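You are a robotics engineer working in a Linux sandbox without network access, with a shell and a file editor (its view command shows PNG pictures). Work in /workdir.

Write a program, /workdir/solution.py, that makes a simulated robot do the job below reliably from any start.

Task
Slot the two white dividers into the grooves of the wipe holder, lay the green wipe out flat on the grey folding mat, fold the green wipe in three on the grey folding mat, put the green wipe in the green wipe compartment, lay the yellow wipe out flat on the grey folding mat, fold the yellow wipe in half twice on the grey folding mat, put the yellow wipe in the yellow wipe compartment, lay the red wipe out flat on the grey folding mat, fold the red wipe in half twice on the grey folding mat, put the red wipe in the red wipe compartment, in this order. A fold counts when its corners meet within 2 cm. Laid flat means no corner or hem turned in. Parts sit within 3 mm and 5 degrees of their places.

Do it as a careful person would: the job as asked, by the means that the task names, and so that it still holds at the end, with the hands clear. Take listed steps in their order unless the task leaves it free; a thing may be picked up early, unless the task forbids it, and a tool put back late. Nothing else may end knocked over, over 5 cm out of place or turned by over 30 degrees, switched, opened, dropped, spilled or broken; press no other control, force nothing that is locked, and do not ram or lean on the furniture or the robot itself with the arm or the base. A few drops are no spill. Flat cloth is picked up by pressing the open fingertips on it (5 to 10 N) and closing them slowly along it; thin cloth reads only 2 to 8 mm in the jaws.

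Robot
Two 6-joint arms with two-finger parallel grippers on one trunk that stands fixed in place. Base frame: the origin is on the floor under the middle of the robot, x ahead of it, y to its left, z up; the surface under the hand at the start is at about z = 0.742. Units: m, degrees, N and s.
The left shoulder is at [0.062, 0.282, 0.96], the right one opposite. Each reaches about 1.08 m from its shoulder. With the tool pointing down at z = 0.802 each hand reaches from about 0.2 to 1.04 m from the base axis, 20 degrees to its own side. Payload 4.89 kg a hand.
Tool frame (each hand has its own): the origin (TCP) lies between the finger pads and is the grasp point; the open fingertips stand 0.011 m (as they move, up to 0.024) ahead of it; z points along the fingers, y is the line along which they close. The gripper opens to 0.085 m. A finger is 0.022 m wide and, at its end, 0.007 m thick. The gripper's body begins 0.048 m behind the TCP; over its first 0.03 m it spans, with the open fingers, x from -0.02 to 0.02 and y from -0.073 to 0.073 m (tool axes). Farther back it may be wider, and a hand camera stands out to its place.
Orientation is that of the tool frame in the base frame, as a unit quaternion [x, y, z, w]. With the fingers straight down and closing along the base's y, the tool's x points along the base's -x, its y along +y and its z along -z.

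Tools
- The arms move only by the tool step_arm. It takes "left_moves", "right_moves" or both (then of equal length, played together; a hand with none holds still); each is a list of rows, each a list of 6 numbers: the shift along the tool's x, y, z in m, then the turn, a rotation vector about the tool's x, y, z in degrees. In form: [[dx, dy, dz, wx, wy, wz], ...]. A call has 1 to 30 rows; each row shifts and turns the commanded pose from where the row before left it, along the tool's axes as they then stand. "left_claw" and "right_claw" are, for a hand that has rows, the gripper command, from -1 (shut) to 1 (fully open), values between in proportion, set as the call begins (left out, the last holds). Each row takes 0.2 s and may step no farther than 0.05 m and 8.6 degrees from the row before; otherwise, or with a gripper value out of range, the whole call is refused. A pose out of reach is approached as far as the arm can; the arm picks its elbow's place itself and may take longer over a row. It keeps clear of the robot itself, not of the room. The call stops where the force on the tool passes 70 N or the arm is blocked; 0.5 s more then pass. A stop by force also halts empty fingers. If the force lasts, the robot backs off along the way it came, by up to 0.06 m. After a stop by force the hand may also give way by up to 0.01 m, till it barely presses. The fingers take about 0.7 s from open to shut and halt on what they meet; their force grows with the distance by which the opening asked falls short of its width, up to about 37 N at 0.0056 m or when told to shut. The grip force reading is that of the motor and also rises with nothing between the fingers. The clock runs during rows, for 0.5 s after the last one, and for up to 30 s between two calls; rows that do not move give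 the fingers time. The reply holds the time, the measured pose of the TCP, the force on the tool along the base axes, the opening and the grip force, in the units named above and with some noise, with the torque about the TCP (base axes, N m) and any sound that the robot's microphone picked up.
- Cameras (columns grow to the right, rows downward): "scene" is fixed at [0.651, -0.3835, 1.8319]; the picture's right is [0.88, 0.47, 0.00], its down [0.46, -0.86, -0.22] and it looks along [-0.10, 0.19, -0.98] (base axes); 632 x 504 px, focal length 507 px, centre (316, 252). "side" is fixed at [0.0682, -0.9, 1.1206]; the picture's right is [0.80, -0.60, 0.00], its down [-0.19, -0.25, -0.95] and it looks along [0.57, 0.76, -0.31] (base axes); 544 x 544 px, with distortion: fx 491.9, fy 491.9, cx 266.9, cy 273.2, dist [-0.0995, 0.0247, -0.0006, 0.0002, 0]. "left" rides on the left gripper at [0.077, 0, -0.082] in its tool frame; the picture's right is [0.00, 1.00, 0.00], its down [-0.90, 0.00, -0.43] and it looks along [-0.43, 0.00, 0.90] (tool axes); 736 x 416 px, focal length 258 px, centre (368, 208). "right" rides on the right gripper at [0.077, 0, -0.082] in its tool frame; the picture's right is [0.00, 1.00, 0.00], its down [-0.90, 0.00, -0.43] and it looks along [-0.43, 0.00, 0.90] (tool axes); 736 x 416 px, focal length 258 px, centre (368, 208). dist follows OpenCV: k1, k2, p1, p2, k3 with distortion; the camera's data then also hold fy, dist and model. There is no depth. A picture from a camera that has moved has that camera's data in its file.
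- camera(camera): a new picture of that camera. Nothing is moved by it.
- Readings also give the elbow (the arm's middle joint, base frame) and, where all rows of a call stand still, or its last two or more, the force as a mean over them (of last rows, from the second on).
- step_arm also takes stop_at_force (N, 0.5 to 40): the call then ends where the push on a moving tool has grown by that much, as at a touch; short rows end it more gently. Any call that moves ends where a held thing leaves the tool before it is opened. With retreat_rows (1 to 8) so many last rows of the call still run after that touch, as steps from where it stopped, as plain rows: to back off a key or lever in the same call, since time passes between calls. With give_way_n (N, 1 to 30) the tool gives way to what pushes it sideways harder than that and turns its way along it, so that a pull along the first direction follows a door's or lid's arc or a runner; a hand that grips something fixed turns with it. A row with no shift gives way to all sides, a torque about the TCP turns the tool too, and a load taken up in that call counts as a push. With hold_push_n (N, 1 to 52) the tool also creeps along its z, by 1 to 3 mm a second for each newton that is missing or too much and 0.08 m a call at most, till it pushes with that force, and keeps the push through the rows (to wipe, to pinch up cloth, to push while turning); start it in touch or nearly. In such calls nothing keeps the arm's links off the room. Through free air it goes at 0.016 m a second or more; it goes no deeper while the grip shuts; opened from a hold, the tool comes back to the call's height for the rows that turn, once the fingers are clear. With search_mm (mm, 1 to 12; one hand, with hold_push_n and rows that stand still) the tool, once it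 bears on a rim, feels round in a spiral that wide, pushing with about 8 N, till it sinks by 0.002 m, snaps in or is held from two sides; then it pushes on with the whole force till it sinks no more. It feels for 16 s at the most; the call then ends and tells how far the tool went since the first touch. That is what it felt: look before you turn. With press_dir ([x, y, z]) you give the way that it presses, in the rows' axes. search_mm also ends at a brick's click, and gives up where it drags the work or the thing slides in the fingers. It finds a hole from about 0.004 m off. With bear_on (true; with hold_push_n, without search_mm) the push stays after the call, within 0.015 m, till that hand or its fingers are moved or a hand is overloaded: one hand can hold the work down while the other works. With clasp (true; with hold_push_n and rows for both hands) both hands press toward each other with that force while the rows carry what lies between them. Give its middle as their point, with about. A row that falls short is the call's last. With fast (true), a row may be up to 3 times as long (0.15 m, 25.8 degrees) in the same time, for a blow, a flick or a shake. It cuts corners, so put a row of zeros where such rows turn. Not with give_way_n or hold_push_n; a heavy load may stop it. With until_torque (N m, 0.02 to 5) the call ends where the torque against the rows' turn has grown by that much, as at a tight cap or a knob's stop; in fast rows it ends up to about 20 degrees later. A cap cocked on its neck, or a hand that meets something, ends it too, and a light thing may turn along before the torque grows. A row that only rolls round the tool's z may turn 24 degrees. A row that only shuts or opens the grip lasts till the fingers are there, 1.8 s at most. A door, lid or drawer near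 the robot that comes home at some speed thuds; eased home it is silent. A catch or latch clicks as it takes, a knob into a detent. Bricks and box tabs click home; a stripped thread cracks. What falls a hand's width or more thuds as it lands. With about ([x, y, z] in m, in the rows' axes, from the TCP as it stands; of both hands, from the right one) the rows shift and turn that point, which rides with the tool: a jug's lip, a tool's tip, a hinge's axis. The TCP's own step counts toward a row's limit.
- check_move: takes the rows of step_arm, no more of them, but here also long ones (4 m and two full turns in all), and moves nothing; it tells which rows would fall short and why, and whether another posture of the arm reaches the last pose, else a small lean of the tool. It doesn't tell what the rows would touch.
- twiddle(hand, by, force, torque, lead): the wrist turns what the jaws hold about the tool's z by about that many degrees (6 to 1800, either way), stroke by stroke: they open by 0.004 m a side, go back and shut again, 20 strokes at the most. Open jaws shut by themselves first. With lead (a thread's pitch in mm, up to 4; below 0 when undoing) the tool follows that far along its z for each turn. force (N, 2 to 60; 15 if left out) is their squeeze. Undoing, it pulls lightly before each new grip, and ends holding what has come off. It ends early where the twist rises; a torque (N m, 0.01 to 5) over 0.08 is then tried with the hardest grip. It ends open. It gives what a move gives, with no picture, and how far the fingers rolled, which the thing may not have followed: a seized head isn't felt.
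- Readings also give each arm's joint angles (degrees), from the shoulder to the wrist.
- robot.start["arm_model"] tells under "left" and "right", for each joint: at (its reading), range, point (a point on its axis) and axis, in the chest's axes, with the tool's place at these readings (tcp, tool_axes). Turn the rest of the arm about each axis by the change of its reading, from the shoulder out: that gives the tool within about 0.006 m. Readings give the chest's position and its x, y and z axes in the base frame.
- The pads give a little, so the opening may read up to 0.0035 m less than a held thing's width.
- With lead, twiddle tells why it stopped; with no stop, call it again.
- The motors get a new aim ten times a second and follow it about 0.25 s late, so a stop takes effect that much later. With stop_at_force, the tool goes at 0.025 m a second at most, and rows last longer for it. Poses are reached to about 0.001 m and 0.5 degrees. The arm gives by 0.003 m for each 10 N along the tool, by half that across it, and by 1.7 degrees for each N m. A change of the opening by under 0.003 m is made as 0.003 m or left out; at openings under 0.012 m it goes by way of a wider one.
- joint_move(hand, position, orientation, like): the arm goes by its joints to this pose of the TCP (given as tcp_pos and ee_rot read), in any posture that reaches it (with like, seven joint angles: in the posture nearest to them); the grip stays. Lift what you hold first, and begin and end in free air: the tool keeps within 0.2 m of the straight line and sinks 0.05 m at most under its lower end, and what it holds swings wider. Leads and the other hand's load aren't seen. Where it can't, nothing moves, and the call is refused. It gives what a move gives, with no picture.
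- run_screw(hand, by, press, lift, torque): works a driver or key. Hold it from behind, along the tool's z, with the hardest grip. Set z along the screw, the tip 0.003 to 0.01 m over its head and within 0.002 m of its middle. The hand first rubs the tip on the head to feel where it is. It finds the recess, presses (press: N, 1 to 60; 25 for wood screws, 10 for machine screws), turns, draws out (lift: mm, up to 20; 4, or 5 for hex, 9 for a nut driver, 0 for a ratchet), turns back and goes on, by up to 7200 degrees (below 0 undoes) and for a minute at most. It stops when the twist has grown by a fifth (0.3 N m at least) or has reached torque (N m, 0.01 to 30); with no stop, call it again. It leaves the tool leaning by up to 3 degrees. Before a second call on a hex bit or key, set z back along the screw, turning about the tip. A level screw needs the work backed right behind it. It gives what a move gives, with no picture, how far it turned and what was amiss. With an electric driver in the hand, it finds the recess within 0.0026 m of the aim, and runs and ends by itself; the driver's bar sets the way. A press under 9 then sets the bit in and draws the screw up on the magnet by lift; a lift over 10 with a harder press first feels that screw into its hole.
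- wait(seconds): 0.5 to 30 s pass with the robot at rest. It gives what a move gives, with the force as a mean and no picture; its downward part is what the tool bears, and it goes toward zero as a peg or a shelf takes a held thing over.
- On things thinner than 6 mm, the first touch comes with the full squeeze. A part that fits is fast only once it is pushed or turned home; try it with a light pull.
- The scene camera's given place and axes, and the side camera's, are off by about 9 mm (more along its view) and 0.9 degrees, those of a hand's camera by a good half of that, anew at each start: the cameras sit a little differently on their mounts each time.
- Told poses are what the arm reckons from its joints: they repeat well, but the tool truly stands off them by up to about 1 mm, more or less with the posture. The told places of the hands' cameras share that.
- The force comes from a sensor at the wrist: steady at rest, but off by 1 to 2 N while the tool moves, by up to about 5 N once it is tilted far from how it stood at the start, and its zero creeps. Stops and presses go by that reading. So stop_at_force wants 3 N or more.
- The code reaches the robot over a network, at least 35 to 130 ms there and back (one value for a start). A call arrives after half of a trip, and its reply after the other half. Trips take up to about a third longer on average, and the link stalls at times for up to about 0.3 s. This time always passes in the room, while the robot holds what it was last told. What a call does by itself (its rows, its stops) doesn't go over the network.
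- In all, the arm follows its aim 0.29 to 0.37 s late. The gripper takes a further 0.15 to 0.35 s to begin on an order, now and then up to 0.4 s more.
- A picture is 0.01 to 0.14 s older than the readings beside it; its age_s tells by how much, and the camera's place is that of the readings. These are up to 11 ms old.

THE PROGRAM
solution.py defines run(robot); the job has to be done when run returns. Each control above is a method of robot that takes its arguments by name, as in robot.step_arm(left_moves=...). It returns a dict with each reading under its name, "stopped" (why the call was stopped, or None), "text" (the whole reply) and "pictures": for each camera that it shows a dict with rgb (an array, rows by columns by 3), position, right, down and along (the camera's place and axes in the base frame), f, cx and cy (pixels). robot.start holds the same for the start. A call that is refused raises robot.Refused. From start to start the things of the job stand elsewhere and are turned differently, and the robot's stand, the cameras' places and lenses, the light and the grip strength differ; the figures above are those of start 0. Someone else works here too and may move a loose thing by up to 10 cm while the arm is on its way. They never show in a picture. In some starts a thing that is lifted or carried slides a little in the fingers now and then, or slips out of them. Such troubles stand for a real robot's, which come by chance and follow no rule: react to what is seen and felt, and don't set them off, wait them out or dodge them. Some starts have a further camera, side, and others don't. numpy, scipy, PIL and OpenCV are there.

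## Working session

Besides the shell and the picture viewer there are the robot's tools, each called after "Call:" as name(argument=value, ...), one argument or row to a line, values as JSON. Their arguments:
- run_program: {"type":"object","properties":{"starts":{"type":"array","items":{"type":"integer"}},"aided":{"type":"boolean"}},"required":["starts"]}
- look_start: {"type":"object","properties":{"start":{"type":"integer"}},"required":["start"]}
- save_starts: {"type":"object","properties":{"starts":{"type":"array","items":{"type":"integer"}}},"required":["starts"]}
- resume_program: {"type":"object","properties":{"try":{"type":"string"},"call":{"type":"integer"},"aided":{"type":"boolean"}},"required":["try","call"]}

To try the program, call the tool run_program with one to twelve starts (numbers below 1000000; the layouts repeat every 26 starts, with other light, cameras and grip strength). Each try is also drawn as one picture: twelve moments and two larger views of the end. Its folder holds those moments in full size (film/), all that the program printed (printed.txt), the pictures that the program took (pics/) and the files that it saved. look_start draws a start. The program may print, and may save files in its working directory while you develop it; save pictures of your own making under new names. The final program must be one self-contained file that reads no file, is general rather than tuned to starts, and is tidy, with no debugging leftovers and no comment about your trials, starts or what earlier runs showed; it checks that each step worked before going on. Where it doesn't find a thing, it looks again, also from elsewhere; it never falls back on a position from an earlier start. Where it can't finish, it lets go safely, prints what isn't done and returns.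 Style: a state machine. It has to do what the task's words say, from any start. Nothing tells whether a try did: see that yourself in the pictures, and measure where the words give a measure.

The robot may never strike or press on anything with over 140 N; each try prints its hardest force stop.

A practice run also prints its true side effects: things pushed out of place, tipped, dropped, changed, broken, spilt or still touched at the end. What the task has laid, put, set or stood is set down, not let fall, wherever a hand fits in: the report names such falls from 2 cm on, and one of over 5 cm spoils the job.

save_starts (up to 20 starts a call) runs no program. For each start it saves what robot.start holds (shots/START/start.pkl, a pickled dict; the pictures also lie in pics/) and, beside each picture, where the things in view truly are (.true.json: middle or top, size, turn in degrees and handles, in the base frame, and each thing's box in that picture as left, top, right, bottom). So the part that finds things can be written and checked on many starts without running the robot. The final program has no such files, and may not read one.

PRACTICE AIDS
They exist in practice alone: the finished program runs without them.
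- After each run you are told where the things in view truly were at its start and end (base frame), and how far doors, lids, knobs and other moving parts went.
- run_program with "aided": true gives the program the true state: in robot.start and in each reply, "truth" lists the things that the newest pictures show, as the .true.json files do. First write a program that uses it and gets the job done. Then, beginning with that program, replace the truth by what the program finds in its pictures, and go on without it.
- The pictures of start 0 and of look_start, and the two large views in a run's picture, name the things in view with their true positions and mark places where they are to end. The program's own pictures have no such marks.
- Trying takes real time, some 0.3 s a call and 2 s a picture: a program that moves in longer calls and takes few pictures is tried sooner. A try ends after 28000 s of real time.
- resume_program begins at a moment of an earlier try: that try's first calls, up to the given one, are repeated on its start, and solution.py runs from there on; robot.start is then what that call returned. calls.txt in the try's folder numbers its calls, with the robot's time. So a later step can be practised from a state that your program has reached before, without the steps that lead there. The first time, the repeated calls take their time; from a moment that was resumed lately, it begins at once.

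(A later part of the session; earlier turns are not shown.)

View /workdir/tmp/v.png

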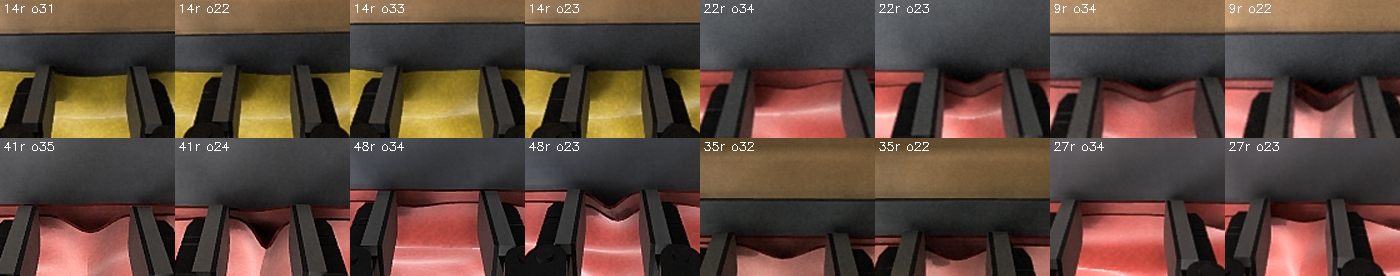

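```bash
cd /workdir; wc -l src/*.py; cat src/a_head.py src/dbg.py src/b_motion.py
```

```text
   53 src/a_head.py
  171 src/b_motion.py
  113 src/c_camera.py
  161 src/d_survey.py
   73 src/dbg.py
  110 src/e_cell.py
  164 src/f_dividers.py
  124 src/g_shape.py
  207 src/h_cloth.py
  205 src/i_flat.py
  241 src/j_fold.py
  181 src/k_job.py
 1803 total
"""Slots two dividers into a wipe holder, then flattens, folds and stows three wipes."""
from collections import Counter
from dataclasses import dataclass, replace
from enum import Enum, auto

import cv2
import numpy as np
from scipy import ndimage
from scipy.optimize import least_squares
from scipy.spatial.transform import Rotation

HANDS = ("left", "right")
SIDE = {"left": 1.0, "right": -1.0}
OTHER = {"left": "right", "right": "left"}
UP = np.array([0.0, 0.0, 1.0])


class StepFailed(Exception):
    """A step did not give the result that it should."""


def unit(v):
    v = np.asarray(v, float)
    return v / max(np.linalg.norm(v), 1e-9)


def dist(a, b):
    return float(np.linalg.norm(np.asarray(a) - np.asarray(b)))


def perp(v):
    return np.array([-v[1], v[0]])


def cross(a, b):
    return a[0] * b[1] - a[1] * b[0]


def heading(v):
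    return float(np.degrees(np.arctan2(v[1], v[0])))


def toward(degrees):
    return np.array([np.cos(np.radians(degrees)), np.sin(np.radians(degrees))])


def wrap(degrees, period=360.0):
    return (degrees + period / 2) % period - period / 2


def at(xy, z):
    return np.array([xy[0], xy[1], z], float)


import time, pickle, os, sys, json  #DBG
np.set_printoptions(precision=4, suppress=True, linewidth=200)
T0 = time.time()
def log(*a):
    with open('log.txt', 'a') as f: print(f'[{time.time()-T0:5.0f}]', *a, file=f)
NCALL = [0]
def dbg_move(arms, part, t_real, t_sim, options):
    L = arms.reading
    for t in L.get('truth') or []:
        if t['name'].endswith('wipe'): TRUTH[t['name']] = t
    s = ' '.join(f"{h[0]} {L[h+'_tcp_pos']} e{1000*dist(L[h+'_tcp_pos'],part[h][-1].pos):.0f} F{L[h+'_force']} o{L[h+'_opening']}" for h in part)
    extra = [l for l in L['text'].split('\n') if not (l.startswith(('t:', 'left_', 'right_', 'chest', 'truth')) or 'joints allow' in l)]
    log(f"  t={L['t']:.1f} ({L['t']-t_sim:.1f}s, real {time.time()-t_real:.1f})", s, options or '', (L['stopped'] or '')[:110], [e[:200] for e in extra if not L['stopped'] or e[:30] not in L['stopped']] or '')
def truth_of(reply, name):
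    return [t for t in (reply.get('truth') or []) if t['name'] == name]
def save_img(name, rgb):
    cv2.imwrite(name + '.jpg', np.ascontiguousarray(rgb[..., ::-1]), [cv2.IMWRITE_JPEG_QUALITY, 92])
def save_pkl(name, obj):
    pickle.dump(obj, open(name + '.pkl', 'wb'))
TRUTH = {}
NLOOK = [0]
def dbg_look(cell, view, reply):
    NLOOK[0] += 1
    TRUTH.pop('white divider', None)
    for t in reply.get('truth') or []:
        if t['name'] == 'white divider': TRUTH.setdefault(t['name'], []).append(t)
        else: TRUTH[t['name']] = t
    pic = dict(view.picture); pic['rgb'] = np.asarray(reply['pictures'][view.name]['rgb'])
    save_pkl(f'look{NLOOK[0]:03d}_{view.name}', {'pic': pic, 'name': view.name, 'error': cell.errors[view.name], 'gains': cell.gains[view.name], 'truth': dict(TRUTH), 'mat': cell.mat and (cell.mat.origin, cell.mat.turn), 'holder': cell.holder and (cell.holder.origin, cell.holder.turn), 't': cell.arms.reading['t']})
    log('look', NLOOK[0], view.name)
def dbg_wipe(cell, colour, tag):
    t = TRUTH.get(colour + ' wipe')
    if t:
        c = np.array(t['own_corners'])
        log('TRUTH', tag, colour, 'open', t['lies_open'], 'top', t['top_z'], 'sides', [round(dist(c[i], c[(i+1) % 4]), 3) for i in range(4)], (c - at(cell.mat.origin, 0.741)).round(3).tolist())
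def guarded(f):
    def g(robot):
        try: f(robot)
        except Exception:
            import traceback; log(traceback.format_exc()); print('EXC', traceback.format_exc()[-200:])
    return g
NSNAP = [0]
def snap(robot, hand, crop=True):
    p = np.asarray(robot.camera(camera=hand)['pictures'][hand]['rgb']); NSNAP[0] += 1
    save_img(f'snap{NSNAP[0]:02d}', p[110:340, 208:528] if crop is True else p[crop] if crop else p)
P = dict(hold=0.018, looks=60, redo=True, push3=15.0, gfar=0.005, glean=45, iron_below=35, in_right=0.0085, lean2=25.0, in_drag=0.018, in_left=0.016, least=0.0034, drag=0.011, scoop=0.010, least4=0.002, lean1=45, snaps=True, ropen=0.045, rpush=7.0, rlast=0.013, rstages=3, film='', gbite=0.037, tents=True)
def start_number():
    try: return int(os.getcwd().split('start')[-1])
    except ValueError: return 0
def dbg_fold(cell, colour, tag):
    t = TRUTH.get(colour + ' wipe')
    if not t: return
    c = 1000 * (np.array(t['own_corners']) - at(cell.mat.origin, 0.741))
    d = c[:, None] - c[None]; d2 = np.linalg.norm(d[..., :2], axis=-1); d3 = np.linalg.norm(d, axis=-1)
    near = (d2 < 45)
    log('TRUE', tag, colour[0], t['lies_open'], ' '.join('%.0f,%.0f,%.0f' % tuple(p) for p in c), 'max2d %.0f 3d %.0f' % (d2[near].max(), d3[near].max()) if near.sum() > 4 else '')
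def dbg_hang(cloth, hand, tag):
    tip = cloth.arms.measured(hand).tip
    for t in cloth.arms.reading.get('truth') or []:
        if t['name'].endswith('wipe') and t['name'][:-5] == P.get('colour'):
            log('HANG', tag, ' '.join('%.0f,%.0f,%.0f' % tuple(p) for p in 1000 * (np.array(t['own_corners']) - tip)))
def dbg_now(cell, colour, tag):
    for t in cell.arms.reading.get('truth') or []:
        if t['name'].endswith('wipe'): TRUTH[t['name']] = t
    dbg_fold(cell, colour, tag)
def dbg_stage(cloth, grips):
    R = cloth.arms.reading
    log('STAGE', ' '.join('%s o%.0f F%.0f T%.2f' % (h[0], 1000 * R[h + '_opening'], R[h + '_force'][2], np.array(R[h + '_torque'])[:2] @ toward(g.yaw)) for h, g in grips.items()))
    for h, g in grips.items():
        if P.get('tents') and isinstance(g, Ridge) and 0.020 < R[h + '_opening'] < 0.039:
            v = cloth.cell.look(h); log('TENT', h, NLOOK[0], round(1000 * R[h + '_opening']), json.dumps([*np.round(g.middle, 4), round(g.yaw, 1), g.lean]))
        if h[0] in P['film']: snap(cloth.cell.robot, h, (slice(190, 300), slice(288, 448)))

# ---------------------------------------------------------------- arms

FULL_OPENING = 0.085
TIP = 0.024                 # fingertips ahead of the TCP with the jaws nearly shut
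FINGER = 0.007              # thickness of a fingertip
TOOL_LENGTH = 0.242         # wrist centre to TCP
WRIST_LINK = 0.100
WRIST_OFFSET = 0.134        # wrist centre beside the plane of the arm
ARM_SPAN = 0.812            # upper arm and forearm, almost stretched


@dataclass(frozen=True)
class Pose:
    """A TCP pose. The hand camera faces along `yaw`; `lean` is the horizontal
    direction in which the fingers point, its length their angle from the vertical."""
    pos: np.ndarray
    yaw: float = 0.0
    lean: tuple = (0.0, 0.0)

    @property
    def axes(self):
        tilt = Rotation.from_rotvec([self.lean[1], -self.lean[0], 0.0], degrees=True)
        turn = Rotation.from_euler("z", self.yaw, degrees=True)
        return (tilt * turn).as_matrix() @ np.diag([-1.0, 1.0, -1.0])

    @property
    def tip(self):
        return self.pos + TIP * self.axes[:, 2]

    @staticmethod
    def with_tip(tip, yaw=0.0, lean=(0.0, 0.0)):
        pose = Pose(np.asarray(tip, float), yaw, tuple(lean))
        return pose.shifted(-TIP * pose.axes[:, 2])

    @staticmethod
    def from_axes(pos, axes, near_yaw):
        z = axes[:, 2]
        lean = unit(z[:2]) * np.degrees(np.arccos(np.clip(-z[2], -1, 1)))
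        turn = Pose(pos, 0.0, lean).axes.T @ axes
        yaw = -np.degrees(np.arctan2(turn[1, 0], turn[0, 0]))
        return Pose(np.array(pos, float), near_yaw + wrap(yaw - near_yaw), tuple(lean))

    def shifted(self, by):
        return replace(self, pos=self.pos + np.asarray(by, float))

    def raised(self, by):
        return self.shifted(by * UP)

    def at_height(self, z):
        return replace(self, pos=at(self.pos, z))

    def blend(self, other, t):
        lean = (1 - t) * np.asarray(self.lean) + t * np.asarray(other.lean)
        return Pose((1 - t) * self.pos + t * other.pos, (1 - t) * self.yaw + t * other.yaw, tuple(lean))

    def angle_to(self, other):
        return float(np.hypot(self.yaw - other.yaw, dist(self.lean, other.lean)))


def eased(poses, rows):
    if rows == 1:
        return poses
    table = np.array([[*p.pos, p.yaw, *p.lean] for p in poses])
    table = np.pad(table, ((rows - 1, rows - 1), (0, 0)), mode="edge")
    means = np.lib.stride_tricks.sliding_window_view(table, rows, axis=0).mean(axis=-1)
    return [Pose(m[:3], m[3], tuple(m[4:])) for m in means]


def claw_for(opening):
    return float(np.clip(2 * opening / FULL_OPENING - 1, -1, 1))


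class Arms:
    """Turns paths of poses into step_arm calls and keeps track of the commanded poses."""

    def __init__(self, robot):
        self.robot = robot
        self.reading = robot.start
        chest = np.array(robot.start["chest position"])
        self.shoulder = {h: chest + robot.start["arm_model"][h]["point"][0] for h in HANDS}
        self.aim = {h: self.measured(h) for h in HANDS}

    def measured(self, hand):
        axes = Rotation.from_quat(self.reading[hand + "_ee_rot"]).as_matrix()
        joints = self.reading[hand + "_joint angles"]
        return Pose.from_axes(self.reading[hand + "_tcp_pos"], axes, SIDE[hand] * (joints[-1] - joints[0]))

    def opening(self, hand):
        return self.reading[hand + "_opening"]

    def force(self, hand):
        return np.array(self.reading.get(hand + "_mean force", self.reading[hand + "_force"]))

    def links(self, hand, pose):
        """The wrist centre, the end of the forearm and the heading of the arm's plane."""
        z = pose.axes[:, 2]
        centre = pose.pos - TOOL_LENGTH * z
        out = (centre - self.shoulder[hand])[:2]
        offset = np.degrees(np.arcsin(min(1.0, WRIST_OFFSET / np.linalg.norm(out))))
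        azimuth = heading(out) + SIDE[hand] * offset
        normal = at(perp(toward(azimuth)), 0.0)
        forearm_end = centre - WRIST_LINK * unit(np.cross(z, normal)) + SIDE[hand] * WRIST_OFFSET * normal
        return centre, forearm_end, azimuth

    def spare_reach(self, hand, pose):
        """How far the pose is inside the arm's reach (m); below zero it is out of reach."""
        _, forearm_end, azimuth = self.links(hand, pose)
        span = dist(forearm_end, self.shoulder[hand])
        return min(ARM_SPAN - span, span - 0.17, (165.0 - abs(pose.yaw - azimuth)) / 100)

    def within_reach(self, hand, pose, level=False, spare=0.012):
        """The pose, leaned outward about the fingertips as far as the reach asks for.
        With `level` it leans only about the closing line, so both fingertips stay equally high."""
        out = unit((pose.pos - self.shoulder[hand])[:2])
        if level:
            out = toward(pose.yaw) * np.sign(out @ toward(pose.yaw))
        tries = [Pose.with_tip(pose.tip, pose.yaw, np.asarray(pose.lean) + angle * out) for angle in range(0, 46, 3)]
        fitting = [p for p in tries if self.spare_reach(hand, p) >= spare]
        return fitting[0] if fitting else max(tries, key=lambda p: self.spare_reach(hand, p))

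    def move(self, paths, step=0.048, opening=None, rest=0, ease=1, **options):
        """Leads one or both hands through their poses; returns why it was stopped, or None.
        `ease` spreads each change of speed over so many rows, which keeps a hanging cloth from swinging."""
        paths = {h: [p] if isinstance(p, Pose) else list(p) for h, p in paths.items()}
        turn_step = 24.0 if options.get("fast") else 8.3
        poses = {h: [self.aim[h]] for h in paths}
        for goals in zip(*paths.values()):
            legs = [(h, poses[h][-1], goal) for h, goal in zip(paths, goals)]
            count = max(max(dist(a.pos, b.pos) / step, a.angle_to(b) / turn_step) for _, a, b in legs)
            count = max(1, int(np.ceil(count)))
            for h, a, b in legs:
                poses[h] += [a.blend(b, k / count) for k in range(1, count + 1)]
        for h in paths:
            poses[h] = eased(poses[h], ease) + [poses[h][-1]] * rest
        total = len(next(iter(poses.values()))) - 1
        for first in range(0, total, 30):
            part = {h: poses[h][first:first + 31] for h in paths}
            call = {h + "_moves": [self._row(a, b) for a, b in zip(p, p[1:])] for h, p in part.items()}
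            if opening is not None:
                call.update({h + "_claw": claw_for(opening) for h in paths})
            t_real, t_sim = time.time(), self.reading["t"]  #DBG
            self.reading = self.robot.step_arm(**call, **options)
            dbg_move(self, part, t_real, t_sim, options)  #DBG
            for h in paths:
                self._track(h, part[h][-1], pressing=bool(options.keys() & {"hold_push_n", "stop_at_force"}))
            if self.reading["stopped"]:
                return self.reading["stopped"]
        return None

    def grip(self, hands, opening, rest=0, **options):
        return self.move({h: self.aim[h] for h in hands}, opening=opening, rest=rest, **options)

    def wait(self, seconds):
        self.reading = self.robot.wait(seconds=seconds)

    def _track(self, hand, wanted, pressing):
        """Where the arm did not get to its aim, the robot goes on from where the tool stands."""
        actual = self.measured(hand)
        if pressing:
            along = actual.axes[:, 2]
            actual = actual.shifted(0.0003 * max(0.0, -self.force(hand) @ along) * along)
        arrived = dist(actual.pos, wanted.pos) < 0.0012 and actual.angle_to(wanted) < 0.7
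        self.aim[hand] = wanted if arrived else actual

    @staticmethod
    def _row(a, b):
        shift = a.axes.T @ (b.pos - a.pos)
        turn = Rotation.from_matrix(a.axes.T @ b.axes).as_rotvec(degrees=True)
        return [round(float(v), 6) for v in (*shift, *turn)]
```

```bash
cd /workdir; cat src/h_cloth.py src/j_fold.py
```

```text
# ---------------------------------------------------------------- handling cloth

PLY = 0.001                 # thickness of one layer
BITE = 0.034                # how much cloth a pinch gathers at a hem
PINCH_OPENING = 0.039
HELD = 0.0005               # the jaws read more than this with cloth between them
JAMMED = 0.0055             # and more than this where the gathered cloth stands crosswise between them


def tip_shortfall(opening):
    """How far the fingertips stand back from their shut position at this opening."""
    return 0.0567 - np.sqrt(0.057 ** 2 - (opening / 2 - 0.006) ** 2)


def spreading_lean(apart):
    """Hands that work close together lean away from each other."""
    return float(np.interp(apart, (0.10, 0.23), (30.0, 0.0)))


@dataclass(frozen=True)
class Grip:
    """A pinch across an edge of a wipe. The inner finger stays where it is set down on the cloth;
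    the outer one runs along the ground and gathers all layers against it."""
    edge: np.ndarray
    inward: np.ndarray
    yaw: float
    layers: int = 1
    lean: float = 0.0       # about the closing line, the fingers pointing along the yaw
    ground: float = MAT_Z
    bite: float = BITE

    @property
    def opening(self):
        return self.bite + 0.005

    @property
    def push(self):
        return (7.0, 7.0, 10.0, P['push3'])[self.layers]

    @property
    def stages(self):
        return (0.026, 0.013, 0.0) if self.layers < 3 else tuple(np.linspace(self.opening, 0.014, round(self.bite / 0.01) + 1)[1:])

    def pose(self, opening):
        """The hand tilts as it shuts, so that the outer finger stays down."""
        gap = max(opening, 0.006)
        if self.layers < 2:
            slope = (self.layers + 1) * PLY / (self.opening + FINGER)
        else:
            slope = (self.layers + 1) / 2 * PLY / (gap + FINGER)
        height = self.ground + slope * (gap / 2 + FINGER) + 0.011 * abs(np.sin(np.radians(self.lean)))
        lean = np.degrees(np.arcsin(slope)) * self.inward + self.lean * toward(self.yaw)
        pose = Pose.with_tip(at(self.edge + (self.bite - gap / 2) * self.inward, height), self.yaw, lean)
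        return pose.shifted(tip_shortfall(opening) * pose.axes[:, 2])


@dataclass(frozen=True)
class Ridge:
    """A pinch on the line of a fold, which runs along the yaw. Both fingers draw the cloth in and raise it."""
    middle: np.ndarray
    yaw: float
    lean: float = 0.0       # as for a Grip
    opening = property(lambda self: P['ropen'])
    push = property(lambda self: P['rpush'])
    stages = property(lambda self: tuple(np.linspace(P['ropen'], P['rlast'], P['rstages'] + 1)[1:]))

    def pose(self, opening):
        height = MAT_Z + 0.011 * abs(np.sin(np.radians(self.lean)))
        pose = Pose.with_tip(at(self.middle, height), self.yaw, self.lean * toward(self.yaw))
        return pose.shifted(tip_shortfall(opening) * pose.axes[:, 2])


class Cloth:
    """What the hands do with a wipe."""

    def __init__(self, cell):
        self.cell, self.arms = cell, cell.arms

    def fitted(self, hand, grip):
        """The grip, leaned as far as the arm's reach asks for; None if it is out of reach."""
        out = np.sign((grip.edge - self.arms.shoulder[hand][:2]) @ toward(grip.yaw))
        for extra in range(0, 31, 3):
            leaned = replace(grip, lean=grip.lean + out * extra)
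            pose = leaned.pose(grip.opening)
            if min(self.arms.spare_reach(hand, p) for p in (pose, pose.raised(0.045))) > 0.01:
                return leaned
            if out * grip.lean < 0:
                break
        return None

    def holds(self, hands):
        return all(self.arms.opening(h) > HELD for h in hands)

    def approach(self, poses, opening, colour, shape):
        """Brings the hands down to their poses, after a last look whether the wipe still lies as `shape` has it."""
        goals = {h: self.cell.parked(h) for h in HANDS} | {h: pose.raised(0.042) for h, pose in poses.items()}
        self.cell.travel(goals, opening=opening)
        if has_moved(self.cell.look(next(iter(poses))), colour, shape):
            raise StepFailed("the wipe has been moved")
        if self.arms.move(poses, step=0.022):
            raise StepFailed("a hand met something above the wipe")

    def pinch(self, grips, colour, shape):
        """Presses the open fingertips on the cloth and closes them slowly along it."""
        arms, kind = self.arms, max(grips.values(), key=lambda grip: grip.push)
        poses = {h: grip.pose(kind.opening) for h, grip in grips.items()}
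        self.approach({h: pose.raised(0.004 if kind.stages[-1] else 0.003) for h, pose in poses.items()}, kind.opening, colour, shape)
        arms.grip(grips, None, rest=2, hold_push_n=kind.push)
        for opening in kind.stages:
            if kind.stages[-1]: dbg_stage(self, grips)  #DBG
            lift = {h: arms.aim[h].pos[2] - poses[h].pos[2] for h in grips}
            poses = {h: grip.pose(opening) for h, grip in grips.items()}
            arms.move({h: poses[h].raised(lift[h]) for h in grips}, opening=opening, hold_push_n=kind.push)
        if kind.stages[-1]:
            dbg_stage(self, grips)  #DBG
            arms.move({h: arms.aim[h].raised(0.0003 * kind.push) for h in grips})
            arms.grip(grips, 0.0)
        else:
            self.settle(grips)
        log('PINCH', [(h[0], getattr(g, 'layers', 'R'), round(g.lean), arms.opening(h)) for h, g in grips.items()])  #DBG
        if not self.holds(grips):
            raise StepFailed("the pinch did not catch the wipe")

    def settle(self, hands):
        """Shuts the jaws firmly; where the gathered cloth jams them, they ease and shut again."""
        arms = self.arms
        if max(arms.opening(h) for h in hands) > 0.003:
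            arms.grip(hands, 0.0)
        jammed = [h for h in hands if arms.opening(h) > JAMMED]
        if jammed:
            arms.grip(jammed, max(arms.opening(h) for h in jammed) + 0.006)
            arms.grip(jammed, 0.0)

    def carry(self, paths, **options):
        """Leads the holding hands through their poses."""
        arms = self.arms
        stopped = arms.move({h: [arms.within_reach(h, p) for p in path] for h, path in paths.items()}, **options)
        if not self.holds(paths):
            raise StepFailed("the wipe slipped from the fingers")
        if stopped and "stop_at_force" not in options:
            raise StepFailed("a hand met something on its way")

    def smooth_off(self, ways, layers):
        """Lets go, and strokes the gathered edge flat with the hind finger."""
        arms, opening = self.arms, 0.05
        arms.grip(ways, opening)
        paths = {}
        for h, way in ways.items():
            here = arms.aim[h]
            level = here.raised(MAT_Z + (layers + 3.5) * PLY - tip_shortfall(opening) - here.tip[2])
            reach = opening / 2 + BITE + 0.006
            paths[h] = [level, level.shifted(at(reach * way, 0.0)), level.shifted(at(reach * way, 0.05))]
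        arms.move({h: [arms.within_reach(h, p, level=True) for p in path] for h, path in paths.items()}, step=0.014)

    def draw_out(self, hand):
        """Hangs the wipe from one hand and lays it out aslant across the mat."""
        mat, here = self.cell.mat, self.arms.aim[hand]
        start, end = mat.place((-0.15, -0.10)), mat.place((0.11, 0.15))
        way = unit(end - start)
        yaw = heading(way) - 90
        self.carry({hand: [Pose.with_tip(at(here.tip, MAT_Z + 0.32), here.yaw),
                           Pose.with_tip(at(start, MAT_Z + 0.39), yaw)]}, ease=4)
        self.carry({hand: [Pose.with_tip(at(start, MAT_Z + 0.33), yaw),
                           Pose.with_tip(at(end, MAT_Z + 0.010), yaw)]}, step=0.04, ease=4)
        self.smooth_off({hand: way}, 4)

    def spread(self):
        """Hangs the wipe taut between both hands and draws it over the table's edge onto the mat."""
        mat, arms = self.cell.mat, self.arms

        def poses(width, lean, *places):
            middle = 0.012 + max(0.0, width / 2 - 0.13)
            yaws = {h: mat.turn - 90 * SIDE[h] for h in HANDS}
            return {h: [Pose.with_tip(at(mat.place((x, middle + SIDE[h] * width / 2)), MAT_Z + z), yaws[h],
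                                      lean * toward(yaws[h])) for x, z in places] for h in HANDS}

        width = dist(arms.aim["left"].tip, arms.aim["right"].tip)
        lean = spreading_lean(width)
        paths = poses(width, lean, (-0.12, 0.30), (-0.215, 0.30))
        self.carry({h: [arms.aim[h].raised(0.10)] + paths[h] for h in HANDS}, ease=3)
        self.carry(poses(0.37, lean, (-0.215, 0.30)), step=0.01, stop_at_force=3)
        width = dist(arms.aim["left"].tip, arms.aim["right"].tip) - 0.006
        log('width', round(width, 3))  #DBG
        self.carry(poses(width, spreading_lean(width), (-0.215, 0.20), (-0.08, 0.12), (0.105, 0.006)), step=0.035, ease=4)
        self.smooth_off({h: toward(mat.turn) for h in HANDS}, 1)

    def stroke(self, hand, start, end):
        """Strokes just above the cloth with the shut fingers, which lays down what stands up."""
        yaw = wrap(heading(end - start) + 90, 180)
        first, last = (Pose.with_tip(at(p, MAT_Z + 3.5 * PLY), yaw) for p in (start, end))
        path = [self.arms.within_reach(hand, p) for p in (first.raised(0.04), first, last, last.raised(0.04))]
        self.cell.travel({hand: path[0], OTHER[hand]: self.cell.parked(OTHER[hand])}, opening=0.0)
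        self.arms.move({hand: path[1:]}, step=0.016)

    def let_go(self):
        """Frees the hands after a mishap. A wipe that hangs from a hand is laid on the mat first."""
        arms = self.arms
        holding = [h for h in HANDS if HELD < arms.opening(h) < 0.02 and arms.aim[h].tip[2] > MAT_Z + 0.03]
        for hand in HANDS:
            if hand not in holding[:1] and arms.opening(hand) < 0.03:
                arms.grip([hand], PINCH_OPENING)
        if holding:
            hand, other = holding[0], OTHER[holding[0]]
            arms.move({other: arms.within_reach(other, arms.aim[other].shifted((0.0, 0.06 * SIDE[other], 0.06)))})
            self.cell.travel({other: self.cell.parked(other)})
            self.draw_out(hand)

# ---------------------------------------------------------------- folding and putting away

# A wipe's size along the mat's x and y, as shares of its side: flat, and after each fold.
IN_THREE = ((1.0, 1.0), (1 / 3, 1.0))
IN_HALF_TWICE = ((1.0, 1.0), (1 / 2, 1.0), (1 / 2, 1 / 2))
FOLDS = {"green": IN_THREE, "yellow": IN_HALF_TWICE, "red": IN_HALF_TWICE}
EASY_REACH = (0.60, -0.03)   # both arms have reach to spare here
BEYOND_EDGE = -0.23         # along the mat's x: a wipe that hangs here is clear of the table


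def place_between(near, far, share):
    """Where that share of a flat wipe's side lies; the far hem, which the hands held last, stays a little gathered."""
    return near + (0.5 * (FRINGE + share * WIPE_SIDE) + 0.5 * share * (dist(near, far) + 2 * FRINGE)) * unit(far - near)


def scoop_pose(nose, inward, depth, opening, lean=35.0):
    """Slanted jaws around a fold that stands up; the lower finger skims the mat, `depth` inside the fold's nose."""
    angle = np.radians(lean)
    tip = at(nose + depth * inward, MAT_Z + 0.0005 + FINGER * np.sin(angle))
    tip += max(opening, 0.004) / 2 * at(np.cos(angle) * inward, np.sin(angle))
    pose = Pose.with_tip(tip, wrap(heading(inward) - 90), lean * inward)
    return pose.shifted(tip_shortfall(opening) * pose.axes[:, 2])


class Folder:
    """Folds a wipe that lies flat on the mat and puts it in its compartment.
    A fold is made by pinching up its line with both hands and laying it down to one side."""

    def __init__(self, cell, cloth, colour):
        self.cell, self.arms, self.cloth, self.colour = cell, cell.arms, cloth, colour
        self.compartment = Frame(cell.holder.place(LABELS[colour]), cell.holder.turn)
        self.side = WIPE_SIDE
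        x, y = np.clip(cell.mat.local(np.array(EASY_REACH)), (-0.02, -0.05), (0.08, 0.05))
        self.landings = ((x, 0.012), (x, y))        # where on the mat the two folds of a square are set down

    def has_size(self, sheet, folds, frame):
        """Whether the outline is that of the wipe after so many true folds."""
        excess = sheet.size_in(frame) - self.side * np.array(FOLDS[self.colour][folds])[:, None]
        log('SIZE', folds, (1000 * excess).round().tolist(), 'miss', (1000 * sheet.missing).round(), 'dent', (1000 * sheet.dents).round())  #DBG
        return -0.03 < excess.min() and excess.max() < 0.025 and sheet.missing.max() < 0.025 and sheet.dents.max() < 0.015

    def measure(self, folds):
        """The folded wipe's outline, seen from straight above the last fold, which stands up; None if it is amiss."""
        if FOLDS[self.colour] is IN_THREE:
            hand, target, height, yaw = "right", (0.10, 0.0), 0.36, 0.0
        elif folds == 1:
            hand, target, height, yaw = "right", np.add(self.landings[0], (-0.02, 0.0)), 0.33, 0.0
        else:
            hand, target, height, yaw = "right", self.landings[1], 0.33, 90.0
        mat = self.cell.mat
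        view = self.cell.look_at(hand, mat.place(target), height, mat.turn + yaw)
        shape, whole = wipe_shape(view, self.colour, self.cell.holder, mat.origin, z=MAT_Z + 2 * folds * PLY)
        dbg_fold(self.cell, self.colour, f'look{folds}')  #DBG
        if not whole:
            return None
        sheet = Sheet(shape)
        log('OUT', (1000 * mat.local(sheet.in_frame(mat))).round().astype(int).tolist())  #DBG
        if folds == 1 and P['snaps'] and self.colour != 'green':  #DBG
            nr, _, _, nl = sheet.in_frame(mat)  #DBG
            self.cell.travel({h: Pose.with_tip(at(c + 0.02 * toward(a), MAT_Z + 0.05), a, 25 * toward(a)) for h, c, a in (('right', nr, 30.0), ('left', nl, -30.0))}); self.cell.look('right'); self.cell.look('left'); log('LOW1')  #DBG
        if folds == 2 and P['snaps']:  #DBG
            nr = sheet.in_frame(mat)[0]  #DBG
            self.cell.travel({'right': Pose.with_tip(at(nr + 0.02 * toward(45), MAT_Z + 0.05), 45.0, 25 * toward(45))}); self.cell.look('right'); log('LOW2')  #DBG
        return sheet if self.has_size(sheet, folds, mat) and sheet.is_square_to(mat) else None

    def fold(self, sheet, folds):
        """Makes the fold that comes after so many folds."""
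        if folds == 0:
            self.side = sheet.sides.mean()
        if FOLDS[self.colour] is IN_THREE:
            self.fold_in_three(sheet)
        elif folds == 0:
            self.fold_in_half(sheet)
        else:
            self.fold_in_half_again(sheet)

    def fold_in_three(self, sheet):
        """The line a third in from the near hem goes onto the far hem; the near third trails and lies on top."""
        near_right, far_right, far_left, near_left = sheet.in_frame(self.cell.mat)
        way = unit(far_left + far_right - near_left - near_right)
        sides = {"left": (near_left, far_left), "right": (near_right, far_right)}
        grips = {h: Ridge(place_between(near, far, 0.3125) - SIDE[h] * 0.015 * perp(way), heading(way) - 90 * SIDE[h])
                 for h, (near, far) in sides.items()}
        self.cloth.pinch(grips, self.colour, sheet.shape)

        def path(lean):
            return self.swing(way, (0.03, 0.045, 0.0), (0.075, 0.088, 0.0), (0.10, 0.086, 0.2 * lean),
                              (0.135, 0.045, 0.67 * lean), (0.5625 * self.side + P['gfar'], 0.009, lean))

        lean = next((lean for lean in range(P['glean'], 0, -5)
                     if all(self.arms.spare_reach(h, poses[-1]) > 0.04 for h, poses in path(lean).items())), 0)
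        log('lean', lean)  #DBG
        self.cloth.carry(path(lean), step=0.018, ease=2)
        self.slip_off(way)
        dbg_now(self.cell, self.colour, 'turned')  #DBG
        if lean < P['iron_below']:
            self.pat_down({h: far - SIDE[h] * 0.015 * perp(way) for h, (_, far) in sides.items()}, way)

    def fold_in_half(self, sheet):
        """The fold comes to lie at the far side and the two hems at the near side."""
        near_right, far_right, far_left, near_left = sheet.in_frame(self.cell.mat)
        right, left = place_between(near_right, far_right, 0.5), place_between(near_left, far_left, 0.5)
        leftward = unit(left - right)
        grips = {"left": Ridge(left - 0.015 * leftward, heading(-leftward)), "right": Ridge(right + 0.015 * leftward, heading(leftward))}
        self.cloth.pinch(grips, self.colour, sheet.shape)
        self.drape(self.landings[0], P['lean1'], 0.008)
        self.slip_off(toward(self.cell.mat.turn))

    def fold_in_half_again(self, sheet):
        """The hands turn the wipe by a quarter, and leave the new fold standing, so that a hand can get around it."""
        near_right, far_right, far_left, near_left = sheet.in_frame(self.cell.mat)
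        near, far = (near_right + near_left) / 2, (far_right + far_left) / 2
        ahead = perp(unit(near_right + far_right - near_left - far_left))
        grips = {"right": Ridge(near + P['in_right'] * ahead, heading(ahead), P['lean2']),
                 "left": Ridge(far - P['in_left'] * ahead, heading(ahead), -25.0)}
        self.stagger(replace(grips["right"], middle=near + P['in_drag'] * ahead), sheet.shape)
        self.cloth.pinch(grips, self.colour, sheet.shape)
        dbg_now(self.cell, self.colour, 'pinched')  #DBG
        self.drape(self.landings[1], 0.0, 0.009)
        self.arms.grip(HANDS, 0.018, rest=1)
        self.arms.move({h: self.arms.aim[h].shifted(-0.06 * self.arms.aim[h].axes[:, 2]) for h in HANDS}, step=0.015)

    def stagger(self, ridge, shape):
        """Pushes the upper hem back a little, so that the fingers will bear on the lower one too."""
        arms = self.arms
        self.cloth.approach({"right": ridge.pose(ridge.opening).raised(0.004)}, ridge.opening, self.colour, shape)
        arms.grip(["right"], None, rest=3, hold_push_n=3)
        arms.move({"right": arms.aim["right"].shifted(at(P['drag'] * toward(ridge.yaw), 0.0))}, step=0.005, hold_push_n=3)
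        arms.move({"right": arms.aim["right"].raised(0.03)}, step=0.02)

    def swing(self, way, *places):
        """Paths for both hands; a place is a distance along `way`, a height and a lean backward."""
        return {h: [Pose.with_tip(at(here.tip[:2] + along * way, MAT_Z + z), here.yaw, np.asarray(here.lean) - lean * way)
                    for along, z, lean in places] for h, here in self.arms.aim.items()}

    def drape(self, landing, lean, low):
        """Hangs both halves from the pinched line beyond the table's edge, and draws them over it onto the mat."""
        arms, mat = self.arms, self.cell.mat
        tips = {h: arms.aim[h].tip[:2] for h in HANDS}
        held = Frame(sum(tips.values()) / 2, heading(tips["left"] - tips["right"]) - 90)
        start, end = held.origin, mat.place((BEYOND_EDGE, landing[1]))
        turn, paths = wrap(mat.turn - held.turn), {}
        for h, here in arms.aim.items():
            def pose(middle, share, z):
                frame = Frame(middle, held.turn + share * turn)
                return Pose.with_tip(at(frame.place(held.local(tips[h])), MAT_Z + z), here.yaw + share * turn,
                                     Frame(middle, share * turn).direction(here.lean))
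            paths[h] = [pose(start + t * (end - start), t, 0.155) for t in np.linspace(0.0, 1.0, 7)] + [pose(end, 1.0, 0.155)]
        self.cloth.carry(paths, step=0.035, ease=3)
        dbg_hang(self.cloth, 'right', 'high')  #DBG
        if P['snaps']: snap(self.cell.robot, 'right', (slice(100, 416), slice(168, 568)))  #DBG
        way, length = toward(mat.turn), landing[0] - BEYOND_EDGE
        while lean and min(arms.spare_reach(h, p[0]) for h, p in self.swing(way, (length, low, lean)).items()) < 0.04:
            lean -= 5
        self.cloth.carry(self.swing(way, (0.0, 0.085, 0.0), (0.08, 0.065, 0.0), (length - 0.045, 0.035, 0.6 * lean), (length, low, lean)),
                         step=0.022, ease=2)

    def slip_off(self, way):
        """Opens the leaning jaws and draws them off over the fold."""
        arms = self.arms
        arms.move({h: arms.aim[h].raised(0.005) for h in HANDS}, opening=0.016, rest=1)
        arms.move({h: [arms.within_reach(h, arms.aim[h].shifted(at(ahead * way, up))) for ahead, up in ((0.025, 0.012), (0.035, 0.06))]
                   for h in HANDS}, step=0.015)

    def pat_down(self, ends, way):
        """The shut fingers come from behind, tip over the ends of a fold that stands up and press them."""
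        arms = self.arms

        def poses(*places):
            return {h: [arms.within_reach(h, Pose.with_tip(at(end - back * way, MAT_Z + 3 * PLY + up), arms.aim[h].yaw))
                        for back, up in places] for h, end in ends.items()}

        arms.move(poses((0.040, 0.05), (0.036, 0.020)), opening=0.0, step=0.025)
        arms.move(poses((0.022, 0.014), (0.014, 0.008), (0.009, 0.002)), step=0.009, rest=1)
        arms.move(poses((0.009, 0.05)), step=0.025)

    def stow(self, sheet):
        if FOLDS[self.colour] is IN_THREE:
            self.stow_strip(sheet)
        else:
            self.stow_square(sheet)

    def inside(self, yaw, *places):
        """Poses with the fingertips at places in the compartment's frame."""
        return [Pose.with_tip(at(self.compartment.place((x, y)), z), self.compartment.turn + yaw) for x, y, z in places]

    def stow_strip(self, sheet):
        """The right hand takes the strip by its right end and tows it over the wall into its compartment."""
        arms, opening = self.arms, 0.04
        near_right, far_right, far_left, near_left = sheet.in_frame(self.cell.mat)
        right, left = (near_right + far_right) / 2, (near_left + far_left) / 2
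        grip = Grip(right, unit(left - right), heading(left - right) - 90, 3, bite=P['gbite'])
        self.cloth.pinch({"right": self.cloth.fitted("right", grip) or grip}, self.colour, sheet.shape)
        dbg_now(self.cell, self.colour, 'pinched')  #DBG
        aside = -np.clip(self.compartment.local(left)[0], -0.04, 0.04)      # steering wide brings the tail into line
        path = self.inside(0.0, (0.8 * aside, 0.19, RIM_Z + 0.055), (0.5 * aside, 0.0, RIM_Z + 0.05),
                           (0.0, -0.06, RIM_Z + 0.01), (0.0, -0.142 + grip.bite, FLOOR_Z + 0.008))
        if P['snaps']: snap(self.cell.robot, 'right', (slice(100, 416), slice(168, 568)))  #DBG
        self.cloth.carry({"right": [arms.aim["right"].raised(0.06)]}, step=0.025, ease=2)
        dbg_now(self.cell, self.colour, 'pinched up')  #DBG
        if P['snaps']: snap(self.cell.robot, 'right', (slice(100, 416), slice(168, 568)))  #DBG
        self.cloth.carry({"right": path}, step=0.025, ease=2)
        arms.grip(["right"], opening)
        low = FLOOR_Z + 0.0065 - tip_shortfall(opening)
        arms.move({"right": self.inside(0.0, (0.0, -0.142 + grip.bite, low), (0.0, -0.133, low), (0.0, -0.133, low + 0.07))}, step=0.014)

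    def stow_square(self, sheet):
        """The right hand takes the square by its last fold, hangs it outside the compartment and draws it in over the wall."""
        arms, opening = self.arms, 0.028
        _, far_right, far_left, _ = sheet.in_frame(self.cell.mat)
        nose, inward = (far_right + far_left) / 2, perp(unit(far_left - far_right))
        self.cloth.approach({"right": scoop_pose(nose, inward, -0.008, opening)}, opening, self.colour, sheet.shape)
        arms.move({"right": scoop_pose(nose, inward, P['scoop'], opening)}, step=0.006)
        for opening in (0.018, 0.0):
            arms.move({"right": scoop_pose(nose, inward, P['scoop'], opening)}, opening=opening, rest=2)
        log('PINCH', arms.opening('right'))  #DBG
        dbg_now(self.cell, self.colour, 'pinched')  #DBG
        if arms.opening("right") < P['least4']:
            raise StepFailed("the fingers did not get around the fold")
        here = arms.aim["right"]
        lifted = [Pose.with_tip(at(here.tip[:2] + 0.02 * inward, MAT_Z + 0.06), here.yaw, 15 * inward),
                  Pose.with_tip(at(here.tip[:2] + 0.07 * inward, RIM_Z + 0.16), here.yaw)]
        self.cloth.carry({"right": lifted + self.inside(90.0, (-0.13, 0.0, RIM_Z + 0.16))}, step=0.035, ease=3)
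        dbg_hang(self.cloth, 'right', 'high %.4f' % self.arms.opening('right'))  #DBG
        self.cloth.carry({"right": self.inside(90.0, (-0.13, 0.0, RIM_Z + 0.09), (-0.06, 0.0, RIM_Z + 0.08),
                                               (0.01, 0.0, RIM_Z + 0.035), (0.056, 0.0, FLOOR_Z + 0.008))}, step=0.022, ease=2)
        arms.grip(["right"], 0.02, rest=1)
        arms.move({"right": arms.aim["right"].raised(0.08)}, step=0.02)

    def is_stowed(self):
        """Whether the wipe lies folded within the walls of its compartment."""
        place = self.compartment
        view = self.cell.look_at("right", place.origin, 0.33)
        dbg_fold(self.cell, self.colour, 'STOWED')  #DBG
        shape, whole = wipe_shape(view, self.colour, self.cell.holder, place.origin, 0.25, FLOOR_Z + 0.005)
        if not whole:
            return False
        beyond = (np.abs(place.local(shape.points)) - COMPARTMENT_HALF[self.colour]).max()
        log('BEYOND', round(1000 * beyond), (1000 * place.local(shape.middle)).round())  #DBG
        return self.has_size(Sheet(shape), -1, place) and beyond < 0.008
```

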